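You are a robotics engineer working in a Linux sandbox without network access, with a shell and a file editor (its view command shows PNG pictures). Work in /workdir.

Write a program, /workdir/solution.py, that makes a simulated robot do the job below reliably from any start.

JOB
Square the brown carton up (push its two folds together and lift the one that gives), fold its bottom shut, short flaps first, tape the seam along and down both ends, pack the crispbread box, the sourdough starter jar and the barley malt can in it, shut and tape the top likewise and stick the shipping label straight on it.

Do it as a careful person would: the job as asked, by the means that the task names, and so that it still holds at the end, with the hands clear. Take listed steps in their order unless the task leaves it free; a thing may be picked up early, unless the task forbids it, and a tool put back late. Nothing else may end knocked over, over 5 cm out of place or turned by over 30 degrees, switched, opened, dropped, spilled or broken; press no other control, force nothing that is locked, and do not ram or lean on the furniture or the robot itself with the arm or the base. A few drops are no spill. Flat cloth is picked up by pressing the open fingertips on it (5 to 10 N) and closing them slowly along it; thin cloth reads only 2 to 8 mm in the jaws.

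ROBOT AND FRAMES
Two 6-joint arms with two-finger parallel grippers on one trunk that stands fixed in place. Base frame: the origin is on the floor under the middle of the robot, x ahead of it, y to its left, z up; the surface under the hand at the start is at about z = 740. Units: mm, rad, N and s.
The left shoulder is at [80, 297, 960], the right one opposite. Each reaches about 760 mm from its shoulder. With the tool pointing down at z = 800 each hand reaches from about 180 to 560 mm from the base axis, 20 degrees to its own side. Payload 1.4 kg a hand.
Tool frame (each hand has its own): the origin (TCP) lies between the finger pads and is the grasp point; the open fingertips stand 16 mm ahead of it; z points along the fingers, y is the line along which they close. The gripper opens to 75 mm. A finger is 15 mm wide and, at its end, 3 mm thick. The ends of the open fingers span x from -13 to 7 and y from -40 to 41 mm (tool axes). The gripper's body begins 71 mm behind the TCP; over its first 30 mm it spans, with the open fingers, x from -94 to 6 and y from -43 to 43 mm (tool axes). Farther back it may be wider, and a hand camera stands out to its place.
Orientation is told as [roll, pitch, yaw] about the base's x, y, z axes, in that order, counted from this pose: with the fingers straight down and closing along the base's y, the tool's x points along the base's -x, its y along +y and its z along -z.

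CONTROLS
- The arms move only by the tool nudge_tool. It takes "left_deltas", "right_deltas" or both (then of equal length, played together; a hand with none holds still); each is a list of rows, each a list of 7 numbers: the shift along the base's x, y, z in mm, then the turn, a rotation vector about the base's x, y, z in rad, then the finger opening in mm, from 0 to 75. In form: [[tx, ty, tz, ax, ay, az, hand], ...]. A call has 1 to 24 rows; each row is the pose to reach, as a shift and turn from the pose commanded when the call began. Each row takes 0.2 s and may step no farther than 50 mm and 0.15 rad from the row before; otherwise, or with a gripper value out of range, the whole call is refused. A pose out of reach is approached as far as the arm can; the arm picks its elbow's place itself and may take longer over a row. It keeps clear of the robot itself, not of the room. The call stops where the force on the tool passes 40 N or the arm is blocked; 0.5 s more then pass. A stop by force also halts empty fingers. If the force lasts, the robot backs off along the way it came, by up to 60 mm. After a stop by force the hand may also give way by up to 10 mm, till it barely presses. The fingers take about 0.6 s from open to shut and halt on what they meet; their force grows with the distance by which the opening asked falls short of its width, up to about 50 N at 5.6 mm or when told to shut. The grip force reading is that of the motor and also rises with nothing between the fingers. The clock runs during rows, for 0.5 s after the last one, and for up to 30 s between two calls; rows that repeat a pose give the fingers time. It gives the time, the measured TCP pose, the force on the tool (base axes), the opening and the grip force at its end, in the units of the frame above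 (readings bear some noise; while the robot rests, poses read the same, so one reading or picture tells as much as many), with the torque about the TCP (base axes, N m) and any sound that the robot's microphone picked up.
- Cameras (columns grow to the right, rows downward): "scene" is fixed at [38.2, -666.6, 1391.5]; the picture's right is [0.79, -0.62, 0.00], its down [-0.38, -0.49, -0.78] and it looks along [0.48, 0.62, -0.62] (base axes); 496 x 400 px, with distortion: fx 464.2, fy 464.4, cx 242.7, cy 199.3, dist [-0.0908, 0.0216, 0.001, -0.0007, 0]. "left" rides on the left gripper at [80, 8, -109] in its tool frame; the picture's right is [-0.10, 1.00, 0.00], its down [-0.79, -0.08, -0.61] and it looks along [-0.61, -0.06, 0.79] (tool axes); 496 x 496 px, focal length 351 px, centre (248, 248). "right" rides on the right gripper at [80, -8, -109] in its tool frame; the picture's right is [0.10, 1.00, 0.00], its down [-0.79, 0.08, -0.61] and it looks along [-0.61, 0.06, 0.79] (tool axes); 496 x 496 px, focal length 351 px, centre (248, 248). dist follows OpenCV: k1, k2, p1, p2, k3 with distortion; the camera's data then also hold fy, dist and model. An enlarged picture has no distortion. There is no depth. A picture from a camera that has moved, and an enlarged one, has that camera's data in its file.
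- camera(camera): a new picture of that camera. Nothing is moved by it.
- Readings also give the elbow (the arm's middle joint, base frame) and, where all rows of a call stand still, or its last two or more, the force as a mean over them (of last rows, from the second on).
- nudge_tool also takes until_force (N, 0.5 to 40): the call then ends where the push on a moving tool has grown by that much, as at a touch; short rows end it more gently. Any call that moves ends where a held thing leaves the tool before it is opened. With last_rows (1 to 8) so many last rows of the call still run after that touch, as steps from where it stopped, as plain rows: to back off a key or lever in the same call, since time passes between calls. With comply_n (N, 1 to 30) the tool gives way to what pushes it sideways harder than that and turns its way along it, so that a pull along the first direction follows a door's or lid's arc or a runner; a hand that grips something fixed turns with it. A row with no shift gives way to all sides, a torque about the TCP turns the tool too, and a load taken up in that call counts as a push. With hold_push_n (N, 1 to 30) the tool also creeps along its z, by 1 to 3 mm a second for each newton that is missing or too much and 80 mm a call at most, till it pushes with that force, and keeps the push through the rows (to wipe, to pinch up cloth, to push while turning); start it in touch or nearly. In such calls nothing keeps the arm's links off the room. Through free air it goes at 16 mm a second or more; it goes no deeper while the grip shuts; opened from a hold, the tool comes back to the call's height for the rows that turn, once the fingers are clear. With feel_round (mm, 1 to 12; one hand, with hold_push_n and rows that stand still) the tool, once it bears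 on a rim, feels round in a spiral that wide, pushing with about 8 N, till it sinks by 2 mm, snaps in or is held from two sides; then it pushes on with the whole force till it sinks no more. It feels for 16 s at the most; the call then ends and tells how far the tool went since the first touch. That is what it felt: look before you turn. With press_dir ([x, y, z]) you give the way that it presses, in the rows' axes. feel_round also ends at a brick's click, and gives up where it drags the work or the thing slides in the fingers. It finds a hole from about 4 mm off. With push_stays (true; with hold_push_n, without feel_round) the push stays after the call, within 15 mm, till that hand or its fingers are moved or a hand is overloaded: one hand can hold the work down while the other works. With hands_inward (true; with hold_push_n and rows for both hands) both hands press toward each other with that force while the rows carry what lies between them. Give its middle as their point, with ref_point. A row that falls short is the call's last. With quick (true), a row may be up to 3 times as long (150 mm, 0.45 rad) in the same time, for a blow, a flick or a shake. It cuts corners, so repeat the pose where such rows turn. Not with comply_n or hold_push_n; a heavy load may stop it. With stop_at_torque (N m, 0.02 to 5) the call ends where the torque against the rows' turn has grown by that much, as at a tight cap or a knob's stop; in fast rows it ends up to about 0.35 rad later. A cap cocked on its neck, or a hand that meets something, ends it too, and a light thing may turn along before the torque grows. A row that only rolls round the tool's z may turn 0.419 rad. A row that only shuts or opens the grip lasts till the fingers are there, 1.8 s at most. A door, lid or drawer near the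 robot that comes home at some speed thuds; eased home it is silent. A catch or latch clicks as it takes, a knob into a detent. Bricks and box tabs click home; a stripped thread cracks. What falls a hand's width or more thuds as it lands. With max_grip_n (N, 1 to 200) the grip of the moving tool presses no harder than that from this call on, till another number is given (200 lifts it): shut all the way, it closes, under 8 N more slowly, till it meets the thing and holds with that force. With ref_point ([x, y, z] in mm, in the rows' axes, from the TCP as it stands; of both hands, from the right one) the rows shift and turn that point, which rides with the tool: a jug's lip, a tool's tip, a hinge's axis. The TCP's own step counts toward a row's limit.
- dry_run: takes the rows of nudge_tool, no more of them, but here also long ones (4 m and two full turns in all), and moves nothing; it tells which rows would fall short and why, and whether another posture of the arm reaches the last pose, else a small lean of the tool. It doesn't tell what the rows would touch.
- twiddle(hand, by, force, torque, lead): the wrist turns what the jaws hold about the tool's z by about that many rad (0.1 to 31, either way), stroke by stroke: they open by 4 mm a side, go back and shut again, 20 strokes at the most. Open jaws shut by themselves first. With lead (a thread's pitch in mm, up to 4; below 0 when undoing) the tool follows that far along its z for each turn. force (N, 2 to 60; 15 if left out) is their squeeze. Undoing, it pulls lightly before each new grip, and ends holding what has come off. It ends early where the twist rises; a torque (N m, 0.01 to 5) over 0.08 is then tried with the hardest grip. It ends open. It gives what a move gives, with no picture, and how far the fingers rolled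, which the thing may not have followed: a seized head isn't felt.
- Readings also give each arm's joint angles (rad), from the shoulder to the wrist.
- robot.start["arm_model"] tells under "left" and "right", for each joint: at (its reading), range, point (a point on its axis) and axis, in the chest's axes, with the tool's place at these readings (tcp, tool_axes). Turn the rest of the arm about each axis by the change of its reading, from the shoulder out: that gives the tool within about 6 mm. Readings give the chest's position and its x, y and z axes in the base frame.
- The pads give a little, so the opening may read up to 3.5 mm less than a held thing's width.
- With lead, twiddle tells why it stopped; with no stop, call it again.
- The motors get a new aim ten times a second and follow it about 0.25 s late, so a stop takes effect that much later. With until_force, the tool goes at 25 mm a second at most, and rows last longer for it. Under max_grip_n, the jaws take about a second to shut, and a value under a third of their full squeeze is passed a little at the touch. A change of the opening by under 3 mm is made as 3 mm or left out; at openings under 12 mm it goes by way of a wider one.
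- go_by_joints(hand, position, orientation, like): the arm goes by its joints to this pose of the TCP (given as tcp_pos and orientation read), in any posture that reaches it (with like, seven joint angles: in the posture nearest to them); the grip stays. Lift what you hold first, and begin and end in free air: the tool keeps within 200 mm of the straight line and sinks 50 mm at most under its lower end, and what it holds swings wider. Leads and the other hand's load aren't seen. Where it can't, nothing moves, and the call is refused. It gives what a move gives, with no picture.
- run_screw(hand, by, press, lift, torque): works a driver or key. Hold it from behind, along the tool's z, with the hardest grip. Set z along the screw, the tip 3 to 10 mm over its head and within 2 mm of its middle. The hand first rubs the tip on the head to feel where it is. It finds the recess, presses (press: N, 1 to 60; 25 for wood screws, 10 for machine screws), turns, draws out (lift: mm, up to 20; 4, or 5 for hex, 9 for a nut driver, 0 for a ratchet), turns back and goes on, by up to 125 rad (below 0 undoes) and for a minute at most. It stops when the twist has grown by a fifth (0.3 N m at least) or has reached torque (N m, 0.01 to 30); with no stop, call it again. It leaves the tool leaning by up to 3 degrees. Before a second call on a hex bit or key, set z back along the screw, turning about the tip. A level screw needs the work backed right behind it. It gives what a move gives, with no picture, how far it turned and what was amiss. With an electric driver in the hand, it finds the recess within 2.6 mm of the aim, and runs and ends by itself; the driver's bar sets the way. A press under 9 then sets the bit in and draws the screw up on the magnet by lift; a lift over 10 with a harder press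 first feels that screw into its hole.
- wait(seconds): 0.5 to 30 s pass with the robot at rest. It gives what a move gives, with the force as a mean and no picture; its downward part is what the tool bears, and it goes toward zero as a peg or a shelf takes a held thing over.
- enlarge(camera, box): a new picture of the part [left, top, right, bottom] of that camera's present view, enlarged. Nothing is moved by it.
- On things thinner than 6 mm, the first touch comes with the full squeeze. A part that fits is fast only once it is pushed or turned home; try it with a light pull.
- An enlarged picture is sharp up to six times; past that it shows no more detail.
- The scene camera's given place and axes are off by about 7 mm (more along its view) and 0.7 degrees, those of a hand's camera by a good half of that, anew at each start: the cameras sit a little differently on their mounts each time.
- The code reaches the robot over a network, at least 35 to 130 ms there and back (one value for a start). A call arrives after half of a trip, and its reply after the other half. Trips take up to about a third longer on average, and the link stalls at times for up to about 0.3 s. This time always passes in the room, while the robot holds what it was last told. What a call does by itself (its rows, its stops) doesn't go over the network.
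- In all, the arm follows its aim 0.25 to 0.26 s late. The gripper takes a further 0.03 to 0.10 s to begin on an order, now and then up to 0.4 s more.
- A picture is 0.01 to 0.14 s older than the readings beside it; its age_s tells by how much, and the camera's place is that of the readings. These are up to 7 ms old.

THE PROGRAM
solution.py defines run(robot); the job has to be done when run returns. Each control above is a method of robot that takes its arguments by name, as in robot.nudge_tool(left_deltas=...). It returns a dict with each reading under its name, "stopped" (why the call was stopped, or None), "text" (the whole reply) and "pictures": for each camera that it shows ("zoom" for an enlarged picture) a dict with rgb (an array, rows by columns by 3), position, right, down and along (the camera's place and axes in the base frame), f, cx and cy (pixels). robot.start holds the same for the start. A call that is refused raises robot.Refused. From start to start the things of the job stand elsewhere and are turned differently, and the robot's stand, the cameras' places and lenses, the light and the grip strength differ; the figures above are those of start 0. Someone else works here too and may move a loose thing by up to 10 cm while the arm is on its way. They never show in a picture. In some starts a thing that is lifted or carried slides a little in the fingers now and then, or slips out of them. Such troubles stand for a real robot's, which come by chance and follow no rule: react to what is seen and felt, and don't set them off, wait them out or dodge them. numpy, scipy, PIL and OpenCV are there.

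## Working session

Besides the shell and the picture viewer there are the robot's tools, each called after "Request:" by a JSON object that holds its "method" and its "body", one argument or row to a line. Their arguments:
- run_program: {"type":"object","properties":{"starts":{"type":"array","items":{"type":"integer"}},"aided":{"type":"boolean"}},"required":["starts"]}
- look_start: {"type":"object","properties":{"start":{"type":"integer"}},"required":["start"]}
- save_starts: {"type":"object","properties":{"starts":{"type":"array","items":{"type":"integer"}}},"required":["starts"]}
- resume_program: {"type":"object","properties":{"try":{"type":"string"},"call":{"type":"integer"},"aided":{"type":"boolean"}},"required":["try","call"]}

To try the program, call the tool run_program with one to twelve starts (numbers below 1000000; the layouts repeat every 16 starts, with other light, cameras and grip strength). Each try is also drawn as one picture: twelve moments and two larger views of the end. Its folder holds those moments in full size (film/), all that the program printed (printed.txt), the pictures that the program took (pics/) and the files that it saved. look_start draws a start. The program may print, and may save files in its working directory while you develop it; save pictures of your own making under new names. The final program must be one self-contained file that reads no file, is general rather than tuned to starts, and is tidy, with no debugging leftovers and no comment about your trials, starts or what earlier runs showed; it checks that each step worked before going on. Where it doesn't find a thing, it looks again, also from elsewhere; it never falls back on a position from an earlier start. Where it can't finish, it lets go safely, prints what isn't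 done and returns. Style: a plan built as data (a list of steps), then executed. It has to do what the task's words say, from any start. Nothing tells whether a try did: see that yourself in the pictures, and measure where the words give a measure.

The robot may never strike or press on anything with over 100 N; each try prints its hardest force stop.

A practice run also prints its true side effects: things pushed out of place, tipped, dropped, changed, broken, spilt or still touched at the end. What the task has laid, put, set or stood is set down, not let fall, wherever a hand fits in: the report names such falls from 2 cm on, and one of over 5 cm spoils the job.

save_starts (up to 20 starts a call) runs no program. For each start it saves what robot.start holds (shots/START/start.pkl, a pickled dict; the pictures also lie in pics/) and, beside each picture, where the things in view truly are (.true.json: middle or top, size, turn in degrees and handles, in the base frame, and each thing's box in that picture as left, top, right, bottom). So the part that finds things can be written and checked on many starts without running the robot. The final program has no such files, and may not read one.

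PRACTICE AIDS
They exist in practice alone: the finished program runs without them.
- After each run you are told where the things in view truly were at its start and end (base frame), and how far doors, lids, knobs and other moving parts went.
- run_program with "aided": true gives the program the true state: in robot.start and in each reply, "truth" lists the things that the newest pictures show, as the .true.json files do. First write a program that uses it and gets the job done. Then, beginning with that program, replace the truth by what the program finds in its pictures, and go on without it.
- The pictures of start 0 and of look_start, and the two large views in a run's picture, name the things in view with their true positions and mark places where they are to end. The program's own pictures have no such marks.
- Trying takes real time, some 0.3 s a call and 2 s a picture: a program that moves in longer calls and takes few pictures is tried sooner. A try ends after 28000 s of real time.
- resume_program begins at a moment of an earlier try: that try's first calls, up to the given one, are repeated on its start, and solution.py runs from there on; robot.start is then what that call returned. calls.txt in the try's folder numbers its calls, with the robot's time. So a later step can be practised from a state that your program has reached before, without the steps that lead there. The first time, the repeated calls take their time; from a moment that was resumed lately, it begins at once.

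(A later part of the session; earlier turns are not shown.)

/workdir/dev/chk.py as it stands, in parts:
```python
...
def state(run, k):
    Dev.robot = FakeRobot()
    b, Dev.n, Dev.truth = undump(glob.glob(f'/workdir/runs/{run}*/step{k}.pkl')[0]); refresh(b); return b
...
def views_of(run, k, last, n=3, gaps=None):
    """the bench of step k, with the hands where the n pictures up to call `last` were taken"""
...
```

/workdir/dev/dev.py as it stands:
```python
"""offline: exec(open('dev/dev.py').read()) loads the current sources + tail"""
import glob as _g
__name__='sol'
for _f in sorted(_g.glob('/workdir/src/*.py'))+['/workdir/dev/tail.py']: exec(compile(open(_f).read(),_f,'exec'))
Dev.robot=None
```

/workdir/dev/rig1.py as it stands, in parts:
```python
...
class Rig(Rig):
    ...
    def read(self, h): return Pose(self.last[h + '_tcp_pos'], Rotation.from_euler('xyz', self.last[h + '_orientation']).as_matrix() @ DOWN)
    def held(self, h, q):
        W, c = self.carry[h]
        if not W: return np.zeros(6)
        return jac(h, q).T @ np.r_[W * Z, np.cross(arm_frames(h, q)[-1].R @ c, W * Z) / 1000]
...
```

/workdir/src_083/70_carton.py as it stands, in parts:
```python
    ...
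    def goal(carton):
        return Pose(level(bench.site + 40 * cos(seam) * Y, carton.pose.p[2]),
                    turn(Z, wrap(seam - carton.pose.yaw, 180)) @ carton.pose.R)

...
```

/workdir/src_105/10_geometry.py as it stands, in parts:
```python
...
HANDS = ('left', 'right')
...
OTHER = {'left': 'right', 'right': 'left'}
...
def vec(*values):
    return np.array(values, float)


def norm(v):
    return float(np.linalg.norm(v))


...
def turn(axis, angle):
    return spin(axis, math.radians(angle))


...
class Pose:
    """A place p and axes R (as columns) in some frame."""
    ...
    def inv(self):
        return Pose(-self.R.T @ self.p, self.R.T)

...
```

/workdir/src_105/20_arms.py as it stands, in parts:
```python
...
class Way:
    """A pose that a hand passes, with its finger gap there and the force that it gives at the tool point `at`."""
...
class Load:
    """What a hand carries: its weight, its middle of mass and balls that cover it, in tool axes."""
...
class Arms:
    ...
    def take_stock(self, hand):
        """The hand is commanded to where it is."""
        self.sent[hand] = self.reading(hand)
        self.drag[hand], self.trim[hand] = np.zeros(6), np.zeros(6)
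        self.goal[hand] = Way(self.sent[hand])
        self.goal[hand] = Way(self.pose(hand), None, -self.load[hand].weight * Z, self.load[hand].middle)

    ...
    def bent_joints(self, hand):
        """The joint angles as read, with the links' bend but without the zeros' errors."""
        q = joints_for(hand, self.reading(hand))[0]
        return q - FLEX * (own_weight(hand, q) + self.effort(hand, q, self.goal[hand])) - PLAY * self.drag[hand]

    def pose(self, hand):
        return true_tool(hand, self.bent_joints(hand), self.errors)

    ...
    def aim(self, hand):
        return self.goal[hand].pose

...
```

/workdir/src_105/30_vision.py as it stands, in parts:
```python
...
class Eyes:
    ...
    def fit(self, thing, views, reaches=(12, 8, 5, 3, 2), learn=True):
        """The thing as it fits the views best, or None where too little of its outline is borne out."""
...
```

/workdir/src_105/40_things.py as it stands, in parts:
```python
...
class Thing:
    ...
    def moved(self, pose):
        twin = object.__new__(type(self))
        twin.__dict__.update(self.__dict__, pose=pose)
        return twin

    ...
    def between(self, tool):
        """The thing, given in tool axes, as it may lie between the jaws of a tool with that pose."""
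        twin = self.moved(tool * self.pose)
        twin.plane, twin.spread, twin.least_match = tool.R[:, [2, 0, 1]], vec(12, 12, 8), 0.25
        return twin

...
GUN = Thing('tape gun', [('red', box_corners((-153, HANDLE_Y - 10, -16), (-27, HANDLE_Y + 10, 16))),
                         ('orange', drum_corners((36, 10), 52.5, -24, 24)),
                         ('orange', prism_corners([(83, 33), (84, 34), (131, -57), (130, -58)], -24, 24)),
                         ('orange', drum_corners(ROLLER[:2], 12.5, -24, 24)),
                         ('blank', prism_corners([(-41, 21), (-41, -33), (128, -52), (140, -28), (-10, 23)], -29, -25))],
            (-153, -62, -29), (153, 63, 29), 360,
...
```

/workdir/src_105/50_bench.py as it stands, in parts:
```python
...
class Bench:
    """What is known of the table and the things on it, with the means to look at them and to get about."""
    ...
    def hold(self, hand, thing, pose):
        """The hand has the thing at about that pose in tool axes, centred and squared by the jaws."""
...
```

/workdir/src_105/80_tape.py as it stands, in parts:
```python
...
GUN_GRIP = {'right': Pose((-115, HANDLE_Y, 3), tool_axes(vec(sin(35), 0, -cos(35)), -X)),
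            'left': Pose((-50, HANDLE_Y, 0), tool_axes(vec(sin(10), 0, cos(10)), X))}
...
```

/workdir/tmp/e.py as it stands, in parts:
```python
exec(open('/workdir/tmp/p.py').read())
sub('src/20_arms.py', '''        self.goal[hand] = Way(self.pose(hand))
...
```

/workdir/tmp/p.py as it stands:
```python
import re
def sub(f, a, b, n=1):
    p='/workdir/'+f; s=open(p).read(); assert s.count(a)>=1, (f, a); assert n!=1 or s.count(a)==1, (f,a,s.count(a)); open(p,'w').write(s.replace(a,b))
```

View /workdir/tmp/a.png

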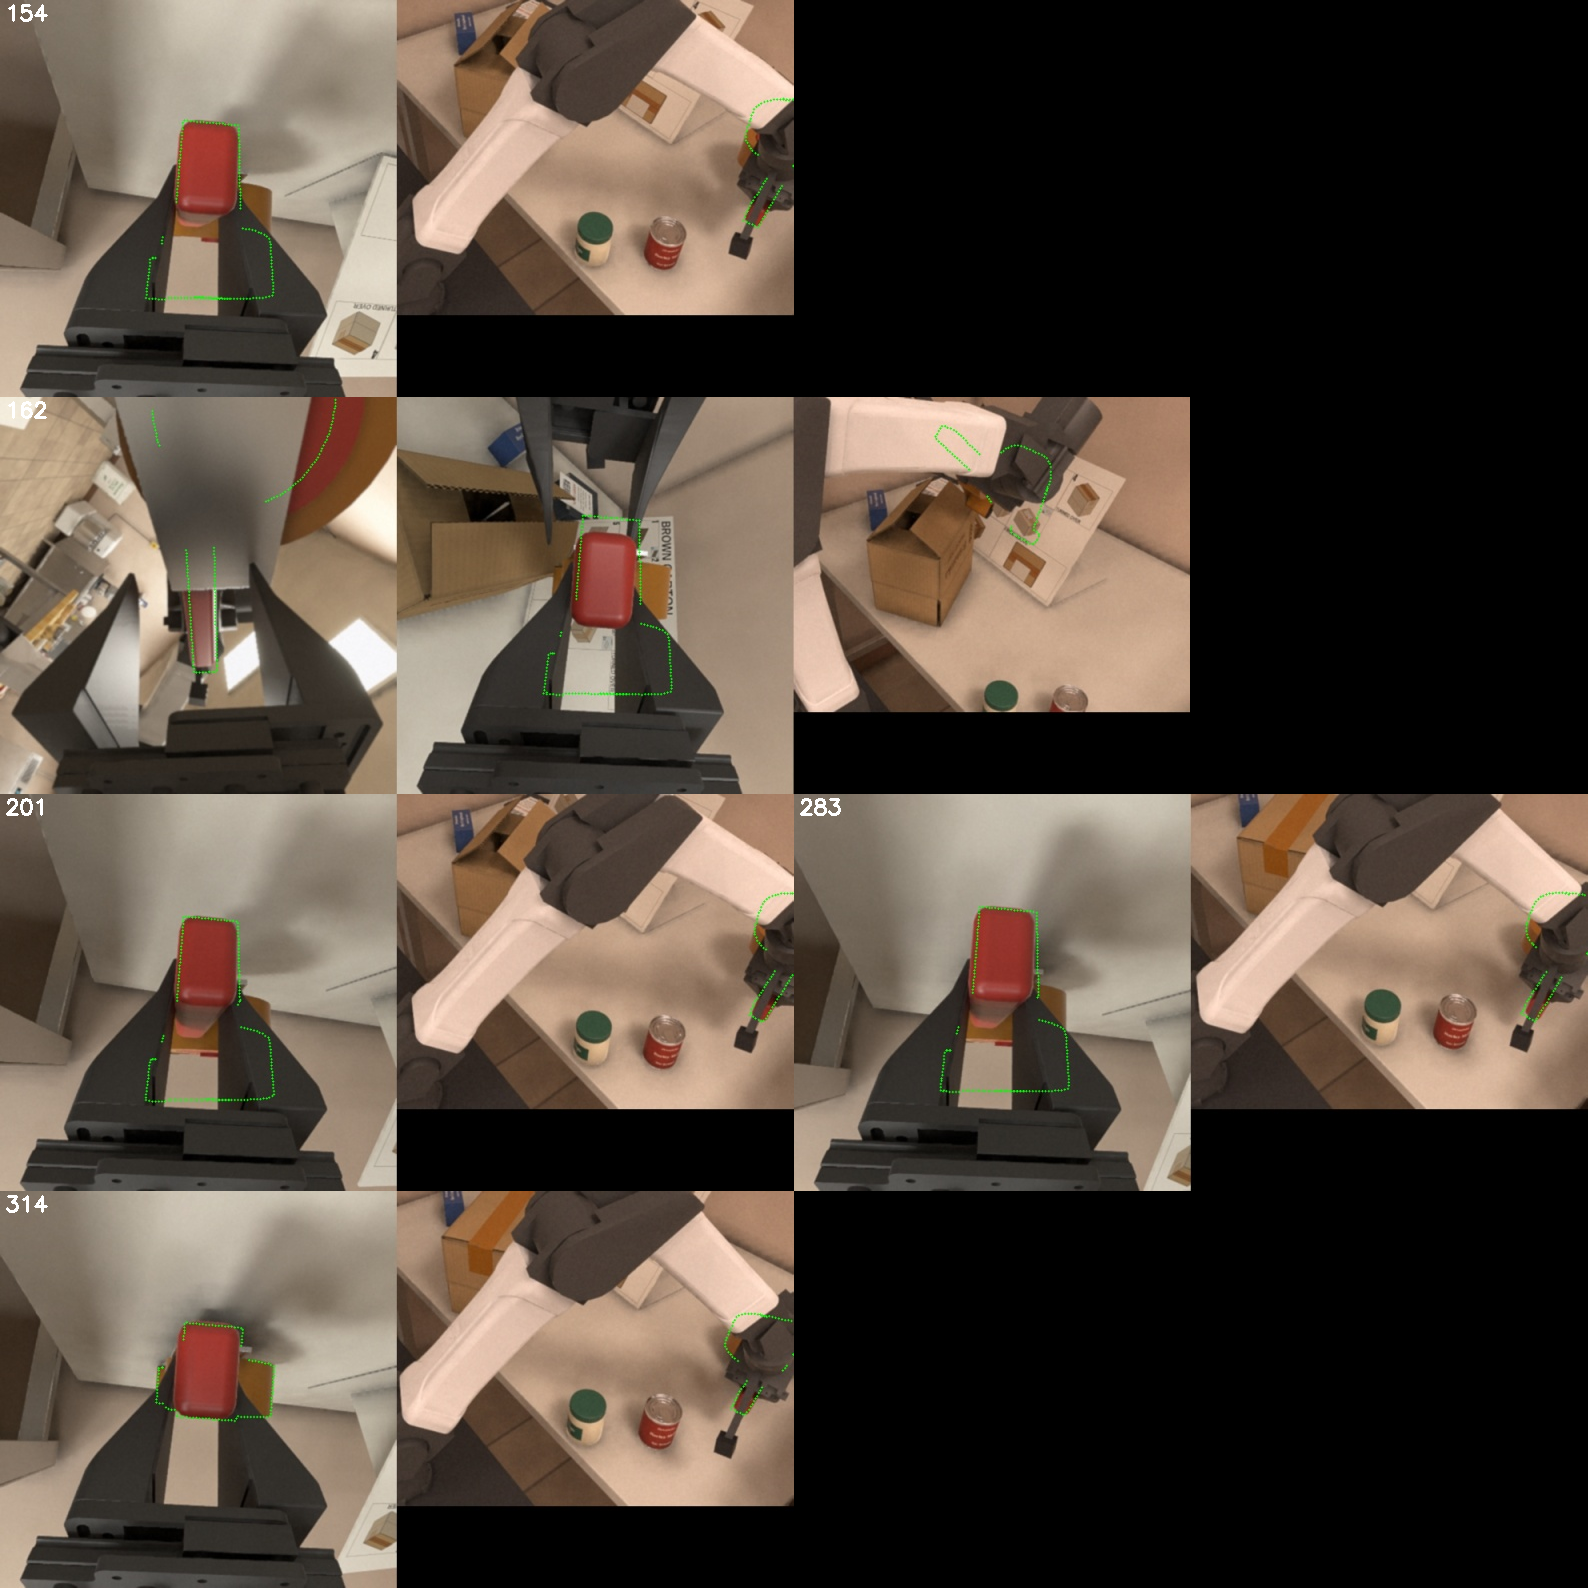

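```bash
cd /workdir; cat src/30_vision.py; sed -n 1,58p src/40_things.py
```

```text
# ---------------------------------------------------------------- pictures

FINGER = np.vstack([box_corners((-12, -2, 15), (7, 6, 19)), box_corners((-30, -2, -56), (8, 25, -50)),
                    box_corners((-82, -2, -71), (8, 30, -66))])


def band(inner, outer):
    """A filter that takes the mean between two radii, on a grid of 10 mm."""
    radius = np.hypot(*np.mgrid[-110:111:10, -110:111:10])
    inside = (inner <= radius) & (radius < outer)
    return inside / inside.sum()


RING = band(45, 68) - 0.7 * band(0, 30) - 0.4 * band(85, 110)


def ramp(values, none, full):
    return np.clip((values - none) / (full - none), 0, 1)


def sample(image, uv, outside=0.0):
    """Values of a picture at places (..., 2)."""
    flat = (uv.reshape(-1, 2) - 0.5).astype(np.float32)
    flat = np.pad(flat, ((0, 256 - len(flat) % 256), (0, 0))).reshape(-1, 256, 2)
    values = cv2.remap(image, flat, None, cv2.INTER_LINEAR, borderValue=outside)
    return values.reshape(-1, *image.shape[2:])[:uv.size // 2].reshape(uv.shape[:-1] + image.shape[2:])


class View:
    """A picture, with the state of the arms when it was taken."""

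    def __init__(self, arms, camera, picture, whites):
        self.camera = camera
        self.rgb = cv2.GaussianBlur(np.asarray(picture['rgb'], np.float32), (0, 0), 0.7) + 4
        self.size = vec(*self.rgb.shape[1::-1])
        self.focal, self.centre = picture['f'], vec(picture['cx'], picture['cy'])
        left, _, right = np.linalg.svd(np.column_stack([picture[k] for k in ('right', 'down', 'along')]))
        self.told = Pose(picture['position'], left @ right)
        self.joints = {hand: arms.bent_joints(hand) for hand in HANDS}
        self.gaps = {hand: arms.opening(hand) for hand in HANDS}
        self.shake = np.zeros(6) + 1e-6
        if camera in HANDS:
            self.told = arms.reading(camera).inv() * self.told
            self.shake = vec(0.7, 0.7, 0.7, 0.002, 0.002, 0.002) * (1 + norm(arms.goal[camera].force) / 3)
        self.whites, self.maps, self.brightness = whites, {}, None
        self.add_white(self.eye(arms.errors))

    def add_white(self, eye):
        """The table's colour, where enough of it shows, goes to this camera's list."""
        spots = np.array([(x, y, TABLE) for x in range(330, 640, 8) for y in range(-420, 420, 8)])
        colours = sample(self.rgb, self.pixels(eye, spots)[0], math.nan)
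        colours = colours[np.isfinite(colours[:, 0]) & (colours[:, 1] > 70)]
        if len(colours) > 150:
            blue = colours[:, 2]
            white = np.median(colours[(blue >= np.percentile(blue, 65)) & (blue <= np.percentile(blue, 90))], 0)
            if white[0] < 1.55 * white[2]:
                self.whites.setdefault(self.camera, []).append(white)
                self.brightness = white[1]

    def eye(self, errors):
        """The camera's true pose."""
        own = errors[ERROR_SLOT[self.camera]]
        if self.camera == 'scene':
            return displaced(self.told, own)
        return true_tool(self.camera, self.joints[self.camera], errors) * displaced(self.told, own[12:])

    def eye_by_errors(self, errors):
        """How the camera shifts and turns with each unknown error."""
        change = np.zeros((6, len(errors)))
        if self.camera == 'scene':
            change[:, ERROR_SLOT['scene']] = np.eye(6)
        else:
            q = self.joints[self.camera] + errors[ERROR_SLOT[self.camera]][:6]
            place, by_foot = footing(self.camera, errors).inv()(self.eye(errors).p), np.eye(6)
            by_foot[:3, 3:] = -skew(place - FOOT[self.camera])
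            change[:, ERROR_SLOT[self.camera]] = np.hstack(
                [jacobian(self.camera, q, place), by_foot, np.kron(np.eye(2), tool_at(self.camera, q).R)])
        return change

    def pixels(self, eye, points):
        seen = eye.inv()(points)
        return self.centre + self.focal * seen[..., :2] / np.maximum(seen[..., 2:], 1.0), seen[..., 2]

    def colour(self, kind):
        """For each pixel, how much it looks like that kind of surface (0 to 1)."""
        if not self.maps:
            white = np.median(self.whites.get(self.camera, [vec(205, 192, 174)]), 0)
            white = white * (self.brightness or white[1]) / white[1]
            red, green, blue = np.moveaxis(np.log(self.rgb / white).astype(np.float32), 2, 0)
            u, v, light = red - green, green - blue, np.exp(green)
            warm, off = (0.48 * u + 0.875 * v) / 0.33, np.abs(0.875 * u - 0.48 * v)
            plain = ramp(np.hypot(u, v), 0.24, 0.14)
            self.maps = {
                'card': ramp(warm, 0.15, 0.9) * ramp(off, 0.25, 0.15) * ramp(light, 0.08, 0.16),
                'orange': ramp(warm, 0.7, 1.9) * ramp(off, 0.4, 0.25),
                'red': ramp(u - 0.5 * v, 0.12, 0.65),
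                'green': ramp(-u, 0.06, 0.33) * ramp(v, -0.08, 0.0),
                'blue': ramp(-v - 0.3 * u, 0.12, 0.4),
                'dark': plain * ramp(light, 0.7, 0.45),
                'pale': ramp(light, 0.45, 0.85) * ramp(np.hypot(u, v), 0.26, 0.12),
                'light': light}
        return self.maps[kind]

    def hidden(self, errors, depth, screens=()):
        """1 where the robot or a screen (the corners of a convex part) may stand in front of something at that depth."""
        eye, mask = self.eye(errors), np.zeros(self.rgb.shape[:2], np.float32)
        for corners in screens:
            uv, far = self.pixels(eye, corners)
            if far.min() > 20 and far.mean() < depth:
                cv2.fillConvexPoly(mask, cv2.convexHull(uv.astype(np.int32)), 1.0)
        for hand in HANDS:
            if hand == self.camera:
                mask[int(0.73 * len(mask)):] = 1
                for side in (1, -1):
                    finger = (FINGER + self.gaps[hand] / 2 * Y) * (1, side, 1)
                    uv = self.pixels(eye, true_tool(hand, self.joints[hand], errors)(finger))[0]
                    cv2.fillConvexPoly(mask, cv2.convexHull(uv.astype(np.int32)), 1.0)
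            else:
                q = self.joints[hand] + errors[ERROR_SLOT[hand]][:6]
                middles, radii = arm_balls(hand, q, hand_balls(hand, self.gaps[hand]))
                for uv, far, radius in zip(*self.pixels(eye, footing(hand, errors)(middles)), radii):
                    if radius < far < depth + 100:
                        cv2.circle(mask, tuple(int(k) for k in uv), int(self.focal * (radius + 3) / far), 1.0, -1)
        return mask


class Outline:
    """Spots along the outline of convex parts in a view: each lies on the edge between two corners.

    A 'blank' part only hides the outline of others; a 'pale' one is drawn on top of them.
    """

    def __init__(self, view, eye, parts, spacing):
        corners = np.vstack([corners for _, corners in parts])
        uv, depth = view.pixels(eye, corners)
        cover = np.zeros(view.rgb.shape[:2], np.float32)
        spots, first = [np.zeros((0, 6))], 0
        for number, (kind, own) in enumerate(parts):
            index, first = np.arange(first, first + len(own)), first + len(own)
            if (depth[index].max() if kind == 'blank' else depth[index].min()) < 20:
                continue
            ring = index[cv2.convexHull(uv[index].astype(np.float32), returnPoints=False)[:, 0]]
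            cv2.fillConvexPoly(cover, np.round(16 * (uv[ring] - 0.5)).astype(np.int32), 1.0, shift=4)
            if kind == 'blank':
                continue
            sides = uv[np.roll(ring, -1)] - uv[ring]
            lengths = np.linalg.norm(sides, axis=1) + 1e-9
            along = np.arange(spacing / 2, lengths.sum(), spacing)
            side = np.searchsorted(np.cumsum(lengths), along)
            share = 1 - (np.cumsum(lengths)[side] - along) / lengths[side]
            outward = sides[side, ::-1] * (1, -1) / lengths[side, None]
            spots.append(np.column_stack([ring[side], np.roll(ring, -1)[side], share, outward, 0 * side + number]))
        spots = np.vstack(spots)
        start, end, share = spots[:, 0].astype(int), spots[:, 1].astype(int), spots[:, 2]
        self.uv = uv[start] + share[:, None] * (uv[end] - uv[start])
        kinds = np.array([kind for kind, _ in parts])[spots[:, 5].astype(int)]
        covered = np.maximum(*(sample(cover, self.uv + k * spots[:, 3:5]) for k in (2.0, 4.0)))
        keep = (covered < 0.3) | (kinds == 'pale')
        share = share * depth[start] / (share * depth[start] + (1 - share) * depth[end])
        self.start, self.end, self.share, self.uv = start[keep], end[keep], share[keep, None], self.uv[keep]
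        self.outward, self.kinds, self.depth = spots[keep, 3:5], kinds[keep], float(np.mean(depth))

    def points(self, corners):
        return corners[self.start] + self.share * (corners[self.end] - corners[self.start])

    def measure(self, view, hidden, reach):
        """Where the colour ends along each spot's normal: the pixel, whether it was found, whether it could be."""
        width = max(6, int(reach))
        offsets = np.arange(-2 * math.ceil(reach) - width, 2 * math.ceil(reach) + width + 1) / 2
        places = self.uv[:, None] + offsets[:, None] * self.outward[:, None]
        profile = np.zeros(places.shape[:2])
        for kind in set(self.kinds):
            profile[self.kinds == kind] = sample(view.colour(kind), places[self.kinds == kind])
        sums = [np.cumsum(values, 1) for values in (profile, sample(hidden, places, 1.0))]
        inner, outer = sums[0][:, width:-width] - sums[0][:, :-2 * width], sums[0][:, 2 * width:] - sums[0][:, width:-width]
        blind = sums[1][:, 2 * width:] - sums[1][:, :-2 * width] > 0.5
        middles = offsets[width:-width] + 0.25
        step = (inner - outer) / width
        best = np.argmax(np.where(blind, -1, step) - 0.15 * np.abs(middles) / reach, 1)
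        rows, at = np.arange(len(best)), np.clip(best, 1, len(middles) - 2)
        before, here, after = (step[rows, at + k] for k in (-1, 0, 1))
        found = (here > 0.4) & ~blind[rows, at] & (at == best)
        fine = np.clip(0.25 * (after - before) / np.maximum(2 * here - before - after, 1e-3), -0.5, 0.5)
        return self.uv + (middles[at] + fine)[:, None] * self.outward, found, ~blind[:, len(middles) // 2] | found


class Eyes:
    """Finds things by their outlines, and learns the arms' and cameras' errors while it does."""

    def __init__(self, arms, things):
        self.arms, self.things = arms, things
        self.scene = {k: v for k, v in arms.robot.start['pictures']['scene'].items() if k != 'rgb'}
        self.frame = arms.robot.start['pictures']['scene']['rgb'].shape[1::-1]
        self.whites = {}

    def hand_view(self, hand):
        return View(self.arms, hand, self.arms.call('camera', camera=hand)['pictures'][hand], self.whites)

    def scene_view(self, point, width):
        """The scene camera's view of a patch that wide round a point."""
        seen = [np.dot(point - vec(*self.scene['position']), self.scene[k]) for k in ('right', 'down', 'along')]
        size = np.minimum(self.scene['f'] * width / seen[2], self.frame)
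        middle = vec(self.scene['cx'], self.scene['cy']) + self.scene['f'] * vec(*seen[:2]) / seen[2]
        corner = np.clip(middle - size / 2, 0, self.frame - size)
        reply = self.arms.call('enlarge', camera='scene', box=[int(k) for k in (*corner, *(corner + size))])
        return View(self.arms, 'scene', reply['pictures']['zoom'], self.whites)

    def screens(self, thing):
        """The parts of other things that are high enough to hide some of this one."""
        lowest = min(corners[:, 2].min() for _, corners in thing.parts())
        return [corners for other in self.things.values() if other.name != thing.name
                for _, corners in other.parts() if corners[:, 2].max() > lowest + 15]

    def patches(self, thing, views, taken):
        """The thing moved to the places where most of its colour shows, outside the taken blocks."""
        (kind, corners), framing = thing.parts()[0], 'pale' in dict(thing.parts())
        height = corners[:, 2].max() if framing else corners[:, 2].mean()
        grid = np.array([[(x, y, height) for y in range(-620, 621, 10)] for x in range(220, 860, 10)])
        shade = np.nan_to_num(self.shade(views, grid, kind))
        for other in taken:
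            shade *= off_block(grid[..., None, :], 0, *other) > 10
        shade = cv2.filter2D(shade, -1, RING) if framing else cv2.GaussianBlur(shade, (0, 0), min(6.0, thing.girth / 120))
        for _ in range(4):
            place = grid[np.unravel_index(np.argmax(shade), shade.shape)]
            shade[np.linalg.norm(grid - place, axis=-1) < 90] = -1
            yield thing.moved(Pose(level(place, thing.pose.p[2]), thing.pose.R))

    def search(self, thing, views, span, turns, step):
        """The thing shifted over the table and turned to where its outline fits best."""
        ticks = np.arange(-span, span + 1, step)
        shifts = np.array([(x, y, 0.0) for x in ticks for y in ticks])
        scores = np.zeros((len(turns), len(shifts)))
        for view in views:
            eye, soft = view.eye(self.arms.errors), {}
            depth = float(view.pixels(eye, thing.pose.p)[1])
            if depth < 60:
                continue
            width = max(2.0, 0.8 * step * view.focal / depth)
            shown = 1 - view.hidden(self.arms.errors, depth, self.screens(thing))
            for row, angle in zip(scores, turns):
                parts = thing.moved(thing.pose.turned(Z, angle)).parts()
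                outline = Outline(view, eye, parts, max(width, thing.girth / 70 * view.focal / depth))
                uv = view.pixels(eye, shifts[:, None] + outline.points(np.vstack([c for _, c in parts])))[0]
                for kind in set(outline.kinds):
                    if kind not in soft:
                        soft[kind] = cv2.GaussianBlur((view.colour(kind) - 0.5) * shown, (0, 0), width / 2)
                    own = outline.kinds == kind
                    inner, outer = (sample(soft[kind], uv[:, own] + k * width * outline.outward[own]) for k in (-1, 1))
                    row += np.minimum(inner, -outer).clip(-0.15, None).sum(1) / len(own)
        angle, shift = np.unravel_index(np.argmax(scores), scores.shape)
        return thing.moved(thing.pose.turned(Z, turns[angle]).shifted(shifts[shift]))

    def fit(self, thing, views, reaches=(12, 8, 5, 3, 2), learn=True):
        """The thing as it fits the views best, or None where too little of its outline is borne out."""
        own, known = len(thing.spread), len(self.arms.errors)
        x = np.zeros(own + known + 6 * len(views))
        prior = np.diag(np.concatenate([thing.spread, np.ones(known)] + [view.shake for view in views]) ** -2.0)
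        prior[own:own + known, own:own + known] = np.linalg.inv(self.arms.doubt)
        hidden = {}

        def corners_at(values):
            return np.vstack([corners for _, corners in thing.varied(values).parts()])

        for reach in reaches:
            errors, corners = self.arms.errors + x[own:own + known], corners_at(x[:own])
            parts = thing.varied(x[:own]).parts()
            by_own = np.stack([(corners_at(x[:own] + 0.01 * e) - corners) / 0.01 for e in np.eye(own)], -1)
            sights, could = [], 0
            for number, view in enumerate(views):
                slot = slice(own + known + 6 * number, own + known + 6 * number + 6)
                eye = view.eye(errors)
                eye = Pose(eye.p + x[slot][:3], from_rotvec(x[slot][3:]) @ eye.R)
                outline = Outline(view, eye, parts, 5.0)
                if not len(outline.uv) or outline.depth < 60:
                    continue
                if number not in hidden:
                    hidden[number] = view.hidden(errors, outline.depth, self.screens(thing))
                scale = view.focal / outline.depth
                pixels, found, visible = outline.measure(view, hidden[number], max(2.0, reach * scale))
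                points = outline.points(corners)
                uv, depth = view.pixels(eye, points)
                slant = np.sum((uv - view.centre) * outline.outward, 1) / view.focal
                pull = np.column_stack([outline.outward, -slant]) @ eye.R.T * (view.focal / depth[:, None])
                by_eye = np.hstack([-pull, np.cross(pull, points - eye.p)])
                rows = np.zeros((len(uv), len(x)))
                moves = by_own[outline.start] + outline.share[..., None] * (by_own[outline.end] - by_own[outline.start])
                rows[:, :own] = np.einsum('nk,nkp->np', pull, moves)
                rows[:, own:own + known], rows[:, slot] = by_eye @ view.eye_by_errors(errors), by_eye
                noise = max(0.7, 0.6 * scale, reach * scale / 4)
                sights.append(np.column_stack([rows, np.sum((pixels - uv) * outline.outward, 1)])[found] / noise)
                could += visible.sum()
            sights = np.vstack(sights + [np.zeros((0, len(x) + 1))])
            rows, misses, change = sights[:, :-1], sights[:, -1], np.zeros(len(x))
            for softness in (9, 4, 2, 1.5, 1.5):
                weights = 0.15 / (1 + (misses - rows @ change) ** 2 / softness)
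                knowledge = prior + rows.T @ (weights[:, None] * rows)
                change = np.linalg.solve(knowledge, rows.T @ (weights * misses) - prior @ x)
            x += change
        borne_out = np.sum(np.abs(misses - rows @ change) < 2.5)
        doubt = np.linalg.inv(knowledge)
        fitted = thing.varied(x[:own])
        fitted.match, fitted.doubt = borne_out / max(could, 1), np.sqrt(np.diag(doubt)[:own])
        if borne_out < min(20, thing.girth / 18) or fitted.match < thing.least_match:
            return None
        if learn:
            self.arms.errors = self.arms.errors + x[own:own + known]
            self.arms.doubt = doubt[own:own + known, own:own + known] + np.diag((0.01 * ERROR_SIZE) ** 2)
        return fitted

    def shade(self, views, points, kind):
        """How much each point looks like that kind of surface, as a mean over the views that show it."""
        total, count = np.zeros(points.shape[:-1]), np.zeros(points.shape[:-1])
        for view in views:
            eye = view.eye(self.arms.errors)
            uv, depth = view.pixels(eye, points)
            shown = (depth > 60) & (sample(view.hidden(self.arms.errors, depth.mean()), uv, 1.0) < 0.5)
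            total, count = total + shown * sample(view.colour(kind), uv), count + shown
        return np.where(count > 0, total / np.maximum(count, 1), math.nan)


# ---------------------------------------------------------------- the things

class Thing:
    """A rigid thing on the table: coloured convex parts and the box that bounds it, in its own axes."""

    least_match = 0.45
    plane = np.eye(3)

    def __init__(self, name, shapes, low, high, period, balls=(), weight=0.0, handle=None, squeeze=20):
        self.name, self.shapes, self.low, self.high = name, shapes, vec(*low), vec(*high)
        self.period, self.round_one = period, period == 0
        self.balls, self.weight, self.squeeze, self.kind = np.array(balls, float), weight, squeeze, self
        self.grip_y, self.width = handle or (0.0, 2 * self.high[1])
        self.girth = 2 * float(np.sum(self.high[:2] - self.low[:2]))
        self.spread = vec(30, 30, 0.01 if self.round_one else 15)
        self.pose = Pose((0, 0, TABLE - self.low[2]))

    def moved(self, pose):
        twin = object.__new__(type(self))
        twin.__dict__.update(self.__dict__, pose=pose)
        return twin

    def varied(self, values):
        return self.moved(self.pose.turned(self.plane[:, 2], values[2]).shifted(self.plane[:, :2] @ values[:2]))

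    def toppled(self):
        """The thing fallen over about its y."""
        twin = self.moved(Pose(level(self.pose.p, TABLE + self.high[0]), turn(Y, 90)))
        twin.period, twin.spread = 360, vec(30, 30, 15)
        return twin

    @property
    def upright(self):
        return self.pose.R[2, 2] > 0.9

    def between(self, tool):
        """The thing, given in tool axes, as it may lie between the jaws of a tool with that pose."""
        twin = self.moved(tool * self.pose)
        twin.plane, twin.spread, twin.least_match = tool.R[:, [2, 0, 1]], vec(12, 12, 8), 0.25
        return twin

    def parts(self):
        return [(kind, self.pose(corners)) for kind, corners in self.shapes]

    def block(self):
        return block(self.pose, self.low, self.high)

    def blocks(self):
        return [self.block()]

    def footprint(self):
        """Points round the box that bounds it, just above the table."""
        pose, half = self.block()
        corners = pose(CORNERS * half)
        return np.array([level(a + share * (b - a), TABLE + 5) for a, b in itertools.combinations(corners, 2)
                         for share in (0, 0.25, 0.5, 0.75, 1)])
```

```bash
cd /workdir; sed -n '41,200p' dev/chk.py | cut -c1-260; sed -n '150,230p' dev/tail.py | cut -c1-260; grep -n "\.match\|least_match" src/*.py | cut -c1-200
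```

```text
    """stations: (point, rotation applied to R0, carton)"""
    Rs = [down(*g) for g in grid]; S = None
    for point, Q, c in stations:
        s = scores(b, hand, [placed(point, Q @ R, local) for R in Rs], c, gap); S = s if S is None else np.minimum(S, s)
    val = np.min([S[:, 0] * 100, S[:, 1] * wb + 10, S[:, 2], S[:, 3] - 10], 0)
    return [(round(val[i]), tuple(grid[i]), S[i].round(2).tolist()) for i in np.argsort(-val)[:top]]
def state(run, k):
    Dev.robot = FakeRobot()
    b, Dev.n, Dev.truth = undump(glob.glob(f'/workdir/runs/{run}*/step{k}.pkl')[0]); refresh(b); return b
def cmd_sep(b, stages):
    """separation of the arms at the commanded poses"""
    last = {}; out = []
    for s in stages:
        last.update(s)
        if len(last) < 2: continue
        B = []
        for h in HANDS:
            w = last[h]; q = b.arms.command_for(h, b.arms.joints(h, w.pose)[0], w, np.zeros(6)); B += list(arm_balls(h, q, b.arms.on_tool(h, w.gap or 0)))
        out.append(int(off_balls(*B)))
    return out
def still(stage): return {h: Way(w.pose, w.gap) for h, w in stage.items()}
def both_sep(b, stages): return list(map(min, zip(cmd_sep(b, stages), cmd_sep(b, [still(s) for s in stages]))))
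import json
from PIL import Image
def views_at(run, k, n=3, back=0):
    """the bench at the start of step k and the last n pictures before it (arms must not have moved since)"""
    b = state(run, k); d = glob.glob(f'/workdir/runs/{run}*')[0]
    calls = [int(l.split()[0]) for l in open(d + '/calls.txt') if l.split()[-1] in ('camera', 'enlarge')]
    fs = [p for p in sorted(glob.glob(d + '/pics/*.png'), key=lambda p: int(os.path.basename(p).split('_')[0])) if not os.path.basename(p).startswith('000')]
    got = [f for c, f in zip(calls[::-1], fs[::-1]) if c <= Dev.n][:n][::-1]; out = []
    for f in got:
        j = json.load(open(f[:-4] + '.json')); j['rgb'] = np.array(Image.open(f).convert('RGB')); cam = f[:-4].split('_')[-1]
        out.append(View(b.arms, 'scene' if cam == 'zoom' else cam, j, b.eyes.whites))
    Dev.arms = b.arms; Dev.sheets = False
    return b, out
def views_of(run, k, last, n=3, gaps=None):
    """the bench of step k, with the hands where the n pictures up to call `last` were taken"""
    b = state(run, k); d = glob.glob(f'/workdir/runs/{run}*')[0]
    calls = [int(l.split()[0]) for l in open(d + '/calls.txt') if l.split()[-1] in ('camera', 'enlarge')]
    fs = [p for p in sorted(glob.glob(d + '/pics/*.png'), key=lambda p: int(os.path.basename(p).split('_')[0])) if not os.path.basename(p).startswith('000')]
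    got = [f for c, f in zip(calls[::-1], fs[::-1]) if c <= last][:n][::-1]; js = []
    for f in got:
        j = json.load(open(f[:-4] + '.json')); j['rgb'] = np.array(Image.open(f).convert('RGB')); cam = f[:-4].split('_')[-1]; js.append((cam, j))
        if cam in HANDS:
            s = SIDE[cam]; l, _, r = np.linalg.svd(np.column_stack([j[k] for k in ('right', 'down', 'along')])); C = Pose(j['position'], l @ r)
            a0 = Arms(FakeRobot()); mount = View(a0, cam, FakeRobot.start['pictures'][cam], {}).told
            T = C * mount.inv(); b.arms.reply = dict(b.arms.reply)
            b.arms.reply[cam + '_tcp_pos'] = T.p; b.arms.reply[cam + '_orientation'] = Rotation.from_matrix(T.R @ DOWN).as_euler('xyz')
            if gaps: b.arms.reply[cam + '_finger_gap'] = gaps[cam]
    Dev.arms = b.arms; Dev.sheets = False
    return b, [View(b.arms, 'scene' if c == 'zoom' else c, j, b.eyes.whites) for c, j in js]
        bench, Dev.n, Dev.truth = undump(glob.glob(f'/workdir/runs/{resume[0]}*/step{resume[1]}.pkl')[0]); Dev.arms = bench.arms
        refresh(bench)
        if not first and plan == list(PLAN): first = int(str(resume[1]).split('_')[0])
    else: bench = Bench(robot); Dev.arms = bench.arms
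    began, times = [], collections.Counter()
    def mark(k, name):
        bench.arms.reply = {a: b for a, b in bench.arms.reply.items() if a != 'pictures'}
        sights, bench.sights = bench.sights, []
        dump((bench, Dev.n, Dev.truth), f'step{k}{"_%d" % times[k] if times[k] else ""}.pkl'); times[k] += 1; bench.sights = sights
        print(f"== step {k} after call {Dev.n} clock {bench.arms.reply['clock']} real {time.time() - Dev.t0:.0f}", name)
    def wrapped(k, step):
        def action(b, **kw):
            if k < first and not began: return
            began.append(k); mark(k, step.name)
            try: step.action(b, **kw)
            except Exception as e:
                print('TROUBLE', k, repr(e)[:150], ' < '.join(f'{f.name}:{f.lineno}' for f in traceback.extract_tb(e.__traceback__)[:0:-1])); box(); raise
            if Dev.least[0] < 0.12: print('   least room step', k, '%.2f %s J%d' % Dev.least)
            Dev.least = (9,)
            if step.action is survey:
                print('edge', bench.edge, 'ends', f1(bench.ends))
                for th in bench.things.values(): print('  ', truth_line(th), 'm=%.2f' % th.match)
        return step._replace(action=action)
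    try: left = carry_out(bench, [wrapped(k, s) for k, s in enumerate(plan[:stop])], (Trouble, robot.Refused, ValueError))
    except Exception: print('Error', traceback.format_exc()[-900:]); left = ['crash']
    mark(min(stop, len(plan)) if not left else 99, 'END' + (' FAILED' if left else ''))
    return bench
_recover = recover
def recover(bench):
    print(f'== recover after call {Dev.n}'); _recover(bench); print('   recovered; held', {h: t.name for h, t in bench.held.items()}, 'packed', bench.packed)
_check_tape = check_tape
def tape_log(bench):
    carton = bench.carton
    strip = [(along, 1) for along in range(-100, 101, 20)] + [(LONG / 2 + CARD, -drop) for drop in (15, 25, 35)]
    for name, acr in (('on', (-12, -6, 6, 12)), ('off', (-55, -48, 48, 55))):
        spots = carton.lid()(np.array([[(along, across, height) for across in acr] for along, height in strip]))
        for v in bench.sights: print('   tape', name, v.camera, (100 * np.nan_to_num(bench.eyes.shade([v], spots, 'orange')).mean(1)).astype(int))
def check_tape(bench):
    try: _check_tape(bench)
    except Trouble as e:
        print('TROUBLE (ignored)', e)
    tape_log(bench)
PLAN = [s._replace(action=check_tape) if s.action is _check_tape else s for s in PLAN]
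def goods(b):
    T = true_carton(); F = b.carton.moved(T[0]).floor() if T else b.carton.floor()
    for g in GOODS:
        t = Dev.truth.get(g.name)
        if t and g.name in b.packed: print('    goods', g.name, f1(F.inv()(vec(*t['centre']))), true_of(g.name))
def tell(b):
    sheet(sum([draw(b.carton, [b.eyes.hand_view(h)], b.arms.errors) for h in HANDS], []) + draw(b.carton, [b.eyes.scene_view(b.carton.pose.p, 400)], b.arms.errors), f'see{Dev.n:03d}.jpg', scale=0.8)
    goods(b); box()
TELL = Step('tell', tell); SPLIT = Step('split', lambda b: setattr(Dev, 'split', True)); UNSPLIT = Step('unsplit', lambda b: setattr(Dev, 'split', False))
def go_on(robot, run, k, steps): return dev_plan(robot, resume=(run, k), plan=[TELL] * 50 + list(steps), first=50)
def snap(b, cam, point, width, name):
    """an enlarged picture round a point"""
    a = b.arms
    if cam == 'scene': v = b.eyes.scene_view(point, width)
    else:
        v = b.eyes.hand_view(cam)
        if width:
            uv, d = v.pixels(v.eye(a.errors), point); s = min(496, v.focal * width / float(d)); c = np.clip(uv - s / 2, 0, 496 - s)
            v = View(a, cam, a.call('enlarge', camera=cam, box=[int(k) for k in (*c, *(c + s))])['pictures']['zoom'], b.eyes.whites)
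    cv2.imwrite(f'snap{Dev.n:03d}_{name}.png', (v.rgb - 4).clip(0, 255).astype(np.uint8)[:, :, ::-1]); return v
def lab(tag=''):
    t = Dev.truth['shipping label']; print(f'[{Dev.n}] {tag} label', {k: v for k, v in t.items() if k not in ('name', 'box')}, 'shipping label' in Dev.seen, 'feeder', true_of('label feeder'), Dev.arms.heard); Dev.arms.heard = ''
src/30_vision.py:304:        fitted.match, fitted.doubt = borne_out / max(could, 1), np.sqrt(np.diag(doubt)[:own])
src/30_vision.py:305:        if borne_out < min(20, thing.girth / 18) or fitted.match < thing.least_match:
src/40_things.py:8:    least_match = 0.45
src/40_things.py:41:        twin.plane, twin.spread, twin.least_match = tool.R[:, [2, 0, 1]], vec(12, 12, 8), 0.25
src/50_bench.py:16:    return max(filter(None, fits), key=lambda fit: fit.match, default=None)
src/50_bench.py:77:            if other and other.match > (found.match + 0.12 if found else 0):
src/50_bench.py:162:            if best and best.match > 0.65:
src/50_bench.py:169:        if found is None or found.match < 0.65:
src/50_bench.py:172:            if other and (found is None or other.match > found.match + 0.05):
src/50_bench.py:179:        if rivals and (found is None or found.match < 0.85):
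src/50_bench.py:181:            if other and (found is None or other.match > found.match + 0.05):
src/50_bench.py:226:        if carton and carton.match > 0.65:
```

```bash
cd /workdir; cat > tmp/e1.py <<'EOF'
exec(open('/workdir/tmp/p.py').read())
f='src/30_vision.py'
sub(f, "        fitted.match, fitted.doubt = borne_out / max(could, 1), np.sqrt(np.diag(doubt)[:own])\n",
       "        fitted.match, fitted.support, fitted.doubt = borne_out / max(could, 1), borne_out, np.sqrt(np.diag(doubt)[:own])\n")
EOF
python3 tmp/e1.py; dev/build; cat > tmp/t7.py <<'EOF'
exec(open('/workdir/dev/chk.py').read())
import sys
for run in sys.argv[1:]:
    k = 0
    for l in open(f'/workdir/runs/{run}/log.txt'):
        m = re.match(r'== step (\d+)', l)
        if m: k = int(m[1])
        m = re.match(r'\[(\d+)\] in (right|left) tape gun \[(.*?)\] yaw \S+ \| err \[(.*?)\]', l)
        if not m or '(old)' in l: continue
        n, hand = int(m[1]), m[2]; truth = vec(*map(float, m[3].split())) - vec(*map(float, m[4].split()))
        calls = {int(x.split()[0]): x.split()[-1] for x in open(f'/workdir/runs/{run}/calls.txt') if x[0].isdigit()}
        count = 3 if calls[n - 2] == 'camera' else 2
        if k in (8, 17): continue
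        b0 = state(run, k); old = Bench.look_in_hand
        b, _ = views_of(run, k, n, count, {hand: 21.7, OTHER[hand]: 60})
        b.held.clear(); b.things.pop(GUN.name, None); b.arms.load = {h: Load() for h in HANDS}
        for h in HANDS: b.arms.take_stock(h)
        b.hold(hand, GUN, GUN_GRIP[hand].inv()); b.arms.goal[hand] = Way(b.arms.aim(hand))
        _, views = views_of(run, k, n, count, {hand: 21.7, OTHER[hand]: 60})
        for v in views: v.joints = {h: b.arms.bent_joints(h) for h in HANDS}
        thing, tool, out = b.held[hand], b.arms.pose(hand), []
        for angle in (0, -10, 10, 20, 30, 42):
            guess = thing.moved(Pose(R=turn(Y, angle)) * thing.pose).between(tool)
            f = b.eyes.fit(guess, views, (16, 12, 8, 5, 3, 2), learn=False)
            out.append('%.2f/%3d e%3.0f' % (f.match, f.support, norm(f.pose.p - truth)) if f else '      -      ')
        print(run[4:], n, hand[0], count, 'was %2.0f' % norm(vec(*map(float, m[4].split()))), '|', ' | '.join(out), flush=True)
EOF
(python3 tmp/t7.py 105_start19 105_start18 105_start20 > tmp/o1.txt 2>&1 & python3 tmp/t7.py 105_start59 105_start42 105_start31 105_start46 > tmp/o2.txt 2>&1; wait); cat tmp/o1.txt tmp/o2.txt
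```

```text
2713 lines
start19 154 r 2 was 46 | 0.59/ 36 e 26 | 0.81/ 34 e 46 | 0.76/ 56 e  5 |       -       |       -       |       -      
start19 162 r 3 was 56 |       -       |       -       | 0.74/ 99 e  2 | 0.73/ 98 e  2 | 0.66/ 87 e  2 |       -      
start19 180 r 2 was  2 | 0.54/ 33 e 45 | 0.74/ 37 e 22 | 0.30/ 21 e 64 |       -       |       -       |       -      
start19 201 r 2 was 33 | 0.72/ 46 e  2 | 0.75/ 30 e 30 | 0.43/ 30 e 12 |       -       |       -       |       -      
start19 209 r 3 was  3 | 0.50/ 68 e  2 |       -       | 0.73/ 94 e  2 | 0.72/ 94 e  2 |       -       |       -      
start19 270 l 3 was  1 | 0.64/ 58 e  2 | 0.42/ 39 e  3 | 0.50/ 45 e  3 |       -       |       -       |       -      
start19 283 r 2 was 32 | 0.54/ 40 e  2 | 0.83/ 38 e 32 | 0.71/ 53 e  4 |       -       |       -       |       -      
start19 311 r 2 was  2 | 0.60/ 42 e  5 | 0.83/ 40 e 29 | 0.71/ 52 e  3 |       -       |       -       |       -      
start19 314 r 2 was  2 | 0.49/ 28 e 38 | 0.66/ 29 e 59 | 0.56/ 32 e 19 | 0.79/ 46 e  2 |       -       |       -      
start19 472 r 2 was 37 | 0.68/ 47 e  4 | 0.64/ 27 e 37 | 0.68/ 47 e  3 |       -       |       -       |       -      
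start19 480 r 3 was  3 | 0.55/ 76 e  2 |       -       | 0.72/ 99 e  2 | 0.74/101 e  3 |       -       |       -      
start19 541 l 3 was  2 | 0.64/ 58 e  2 | 0.47/ 44 e  2 |       -       |       -       |       -       |       -      
start19 554 r 2 was 26 | 0.62/ 47 e  2 | 0.84/ 43 e 28 | 0.74/ 56 e  4 |       -       |       -       |       -      
start19 583 r 2 was 35 | 0.56/ 36 e 20 | 0.72/ 34 e 38 | 0.68/ 53 e  6 |       -       |       -       |       -      
start19 586 r 2 was 48 | 0.43/ 26 e 27 | 0.39/ 23 e 46 | 0.62/ 42 e  6 | 0.60/ 41 e  6 |       -       |       -      
start19 614 r 2 was 32 | 0.57/ 43 e  5 | 0.85/ 40 e 32 | 0.72/ 54 e  3 |       -       |       -       |       -      
start19 617 r 2 was 47 | 0.50/ 31 e 13 | 0.67/ 32 e 32 | 0.63/ 47 e  6 |       -       |       -       |       -      
start18 171 r 2 was  9 | 0.64/ 65 e  8 | 0.45/ 40 e 21 | 0.65/ 66 e  9 |       -       |       -       |       -      
start18 179 r 3 was  3 | 0.86/136 e  3 | 0.86/133 e  3 | 0.87/151 e  3 | 0.53/ 84 e 28 | 0.26/ 38 e 53 |       -      
start18 238 l 3 was  2 | 0.73/ 84 e  2 | 0.73/ 83 e  2 | 0.51/ 62 e  5 |       -       |       -       |       -      
start18 251 r 2 was  9 | 0.67/ 67 e  8 | 0.64/ 63 e  3 | 0.65/ 64 e  9 |       -       |       -       |       -      
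start18 422 r 2 was  8 | 0.66/ 68 e  6 | 0.62/ 61 e  5 | 0.66/ 68 e  7 |       -       |       -       |       -      
start18 430 r 3 was  2 | 0.89/139 e  2 | 0.83/129 e  3 | 0.90/158 e  3 | 0.54/ 89 e 24 |       -       |       -      
start18 492 l 3 was  2 | 0.71/ 90 e  2 | 0.70/ 89 e  2 |       -       |       -       |       -       |       -      
start18 505 r 2 was  9 | 0.62/ 64 e  9 | 0.64/ 66 e  3 | 0.62/ 64 e  9 |       -       |       -       |       -      
start20 168 r 2 was  5 | 0.56/ 53 e 12 | 0.42/ 40 e 14 | 0.52/ 51 e  5 |       -       |       -       |       -      
start20 176 r 3 was  2 | 0.80/121 e  3 | 0.81/120 e  4 | 0.87/137 e  4 | 0.56/ 70 e 21 | 0.33/ 37 e 50 |       -      
start20 237 l 3 was  4 | 0.72/ 64 e  5 | 0.49/ 47 e  4 | 0.55/ 55 e  9 |       -       |       -       |       -      
start20 251 r 2 was 12 | 0.59/ 56 e  8 | 0.44/ 42 e 10 | 0.58/ 55 e  8 |       -       |       -       |       -      
start20 427 r 2 was  5 | 0.57/ 54 e  4 | 0.40/ 38 e 14 | 0.54/ 54 e  5 |       -       |       -       |       -      
start20 435 r 3 was  1 | 0.81/119 e  4 | 0.76/106 e  5 | 0.87/136 e  3 | 0.61/ 74 e 15 | 0.54/ 60 e 39 |       -      
start20 500 l 3 was  4 | 0.66/ 59 e  5 | 0.49/ 48 e  5 | 0.61/ 60 e  9 |       -       |       -       |       -      
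start20 514 r 2 was  2 | 0.60/ 58 e  2 | 0.47/ 44 e 19 | 0.58/ 56 e  8 |       -       |       -       |       -      
start59 172 r 2 was  3 | 0.71/ 73 e  3 | 0.54/ 47 e 26 | 0.43/ 46 e  7 |       -       |       -       |       -      
start59 180 r 3 was  3 | 0.85/131 e  4 | 0.79/111 e  3 | 0.82/136 e  6 | 0.59/ 89 e 22 | 0.30/ 41 e 55 |       -      
start59 241 l 3 was  3 | 0.83/ 85 e  3 | 0.83/ 85 e  3 | 0.63/ 69 e  8 |       -       |       -       |       -      
start59 255 r 2 was 15 | 0.72/ 69 e 17 | 0.43/ 43 e 11 | 0.40/ 43 e  9 |       -       |       -       |       -      
start59 411 r 2 was  4 | 0.75/ 71 e  3 | 0.45/ 42 e 15 | 0.37/ 38 e 17 |       -       |       -       |       -      
start59 419 r 3 was  2 | 0.87/124 e  3 | 0.74/101 e  3 | 0.68/113 e 10 | 0.64/109 e 25 | 0.25/ 32 e 65 |       -      
start59 481 l 3 was  4 | 0.82/ 83 e  4 | 0.81/ 82 e  4 | 0.59/ 65 e  8 | 0.30/ 20 e  8 |       -       |       -      
start59 494 r 2 was 10 | 0.64/ 69 e 11 | 0.46/ 42 e 21 | 0.66/ 73 e 11 |       -       |       -       |       -      
start42 200 r 2 was  3 | 0.71/ 73 e  3 | 0.48/ 41 e 22 | 0.71/ 73 e  3 |       -       |       -       |       -      
start42 208 r 3 was  4 | 0.76/145 e  3 | 0.48/ 93 e 13 | 0.78/163 e  3 | 0.63/124 e 12 | 0.52/ 86 e 23 |       -      
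start42 268 l 3 was  5 | 0.80/110 e  5 | 0.80/110 e  5 | 0.25/ 29 e  0 | 0.25/ 27 e  3 |       -       |       -      
start42 281 r 2 was  4 | 0.71/ 69 e  4 |       -       | 0.73/ 71 e  4 |       -       |       -       |       -      
start42 434 r 2 was  2 | 0.71/ 74 e  3 | 0.43/ 40 e 20 | 0.72/ 74 e  3 |       -       |       -       |       -      
start42 442 r 3 was  3 | 0.81/155 e  1 | 0.80/150 e  1 | 0.71/151 e  7 | 0.53/ 85 e 34 |       -       |       -      
start42 502 l 3 was  5 | 0.83/110 e  4 | 0.83/110 e  4 | 0.28/ 39 e  1 | 0.30/ 31 e  1 |       -       |       -      
start42 515 r 2 was  9 | 0.65/ 67 e  8 | 0.64/ 62 e  5 | 0.65/ 66 e  8 |       -       |       -       |       -      
start31 159 r 2 was  4 | 0.69/ 96 e  8 | 0.70/ 97 e  8 | 0.68/ 93 e  7 |       -       |       -       |       -      
start31 167 r 3 was  5 | 0.76/151 e  6 | 0.70/135 e  5 | 0.80/167 e  5 | 0.48/ 92 e 10 |       -       |       -      
start31 226 l 3 was  2 | 0.71/ 98 e  2 | 0.71/ 98 e  2 | 0.44/ 65 e  5 |       -       |       -       |       -      
start31 239 r 2 was  3 | 0.66/ 91 e  2 | 0.67/ 91 e  2 | 0.68/ 93 e  2 |       -       |       -       |       -      
start31 441 r 2 was  4 | 0.69/ 95 e  6 | 0.70/ 96 e  7 | 0.68/ 94 e  6 |       -       |       -       |       -      
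start31 449 r 3 was  1 | 0.84/175 e  1 | 0.77/153 e  4 | 0.85/188 e  1 | 0.84/184 e  1 |       -       |       -      
start31 511 l 3 was  3 | 0.72/ 98 e  4 | 0.73/ 98 e  4 | 0.42/ 55 e  6 |       -       |       -       |       -      
start31 524 r 2 was  2 | 0.70/ 92 e  2 | 0.69/ 91 e  2 | 0.69/ 90 e  2 |       -       |       -       |       -      
start46 183 r 2 was  3 | 0.72/ 79 e  4 | 0.44/ 47 e  9 | 0.72/ 79 e  4 |       -       |       -       |       -      
start46 191 r 3 was  2 | 0.83/137 e  4 | 0.81/131 e  3 | 0.83/146 e  5 | 0.56/ 89 e 11 | 0.36/ 49 e 52 |       -      
start46 251 l 3 was  2 | 0.74/ 65 e  1 | 0.62/ 55 e  2 | 0.36/ 25 e 11 | 0.41/ 29 e 14 |       -       |       -      
start46 265 r 2 was 12 | 0.67/ 68 e 11 | 0.34/ 34 e  9 | 0.30/ 34 e 10 |       -       |       -       |       -      
start46 419 r 2 was  4 | 0.67/ 76 e  5 | 0.39/ 34 e 27 | 0.65/ 72 e  5 |       -       |       -       |       -      
start46 427 r 3 was  2 | 0.82/133 e  4 | 0.77/124 e  3 | 0.83/147 e  4 | 0.56/ 88 e 12 | 0.35/ 49 e 50 |       -      
start46 491 l 3 was  0 | 0.76/ 64 e  1 | 0.61/ 52 e  2 | 0.43/ 30 e 11 | 0.49/ 34 e 13 |       -       |       -      
start46 504 r 2 was  3 | 0.68/ 69 e 10 | 0.38/ 32 e 18 | 0.32/ 34 e  9 |       -       |       -       |       -      
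```

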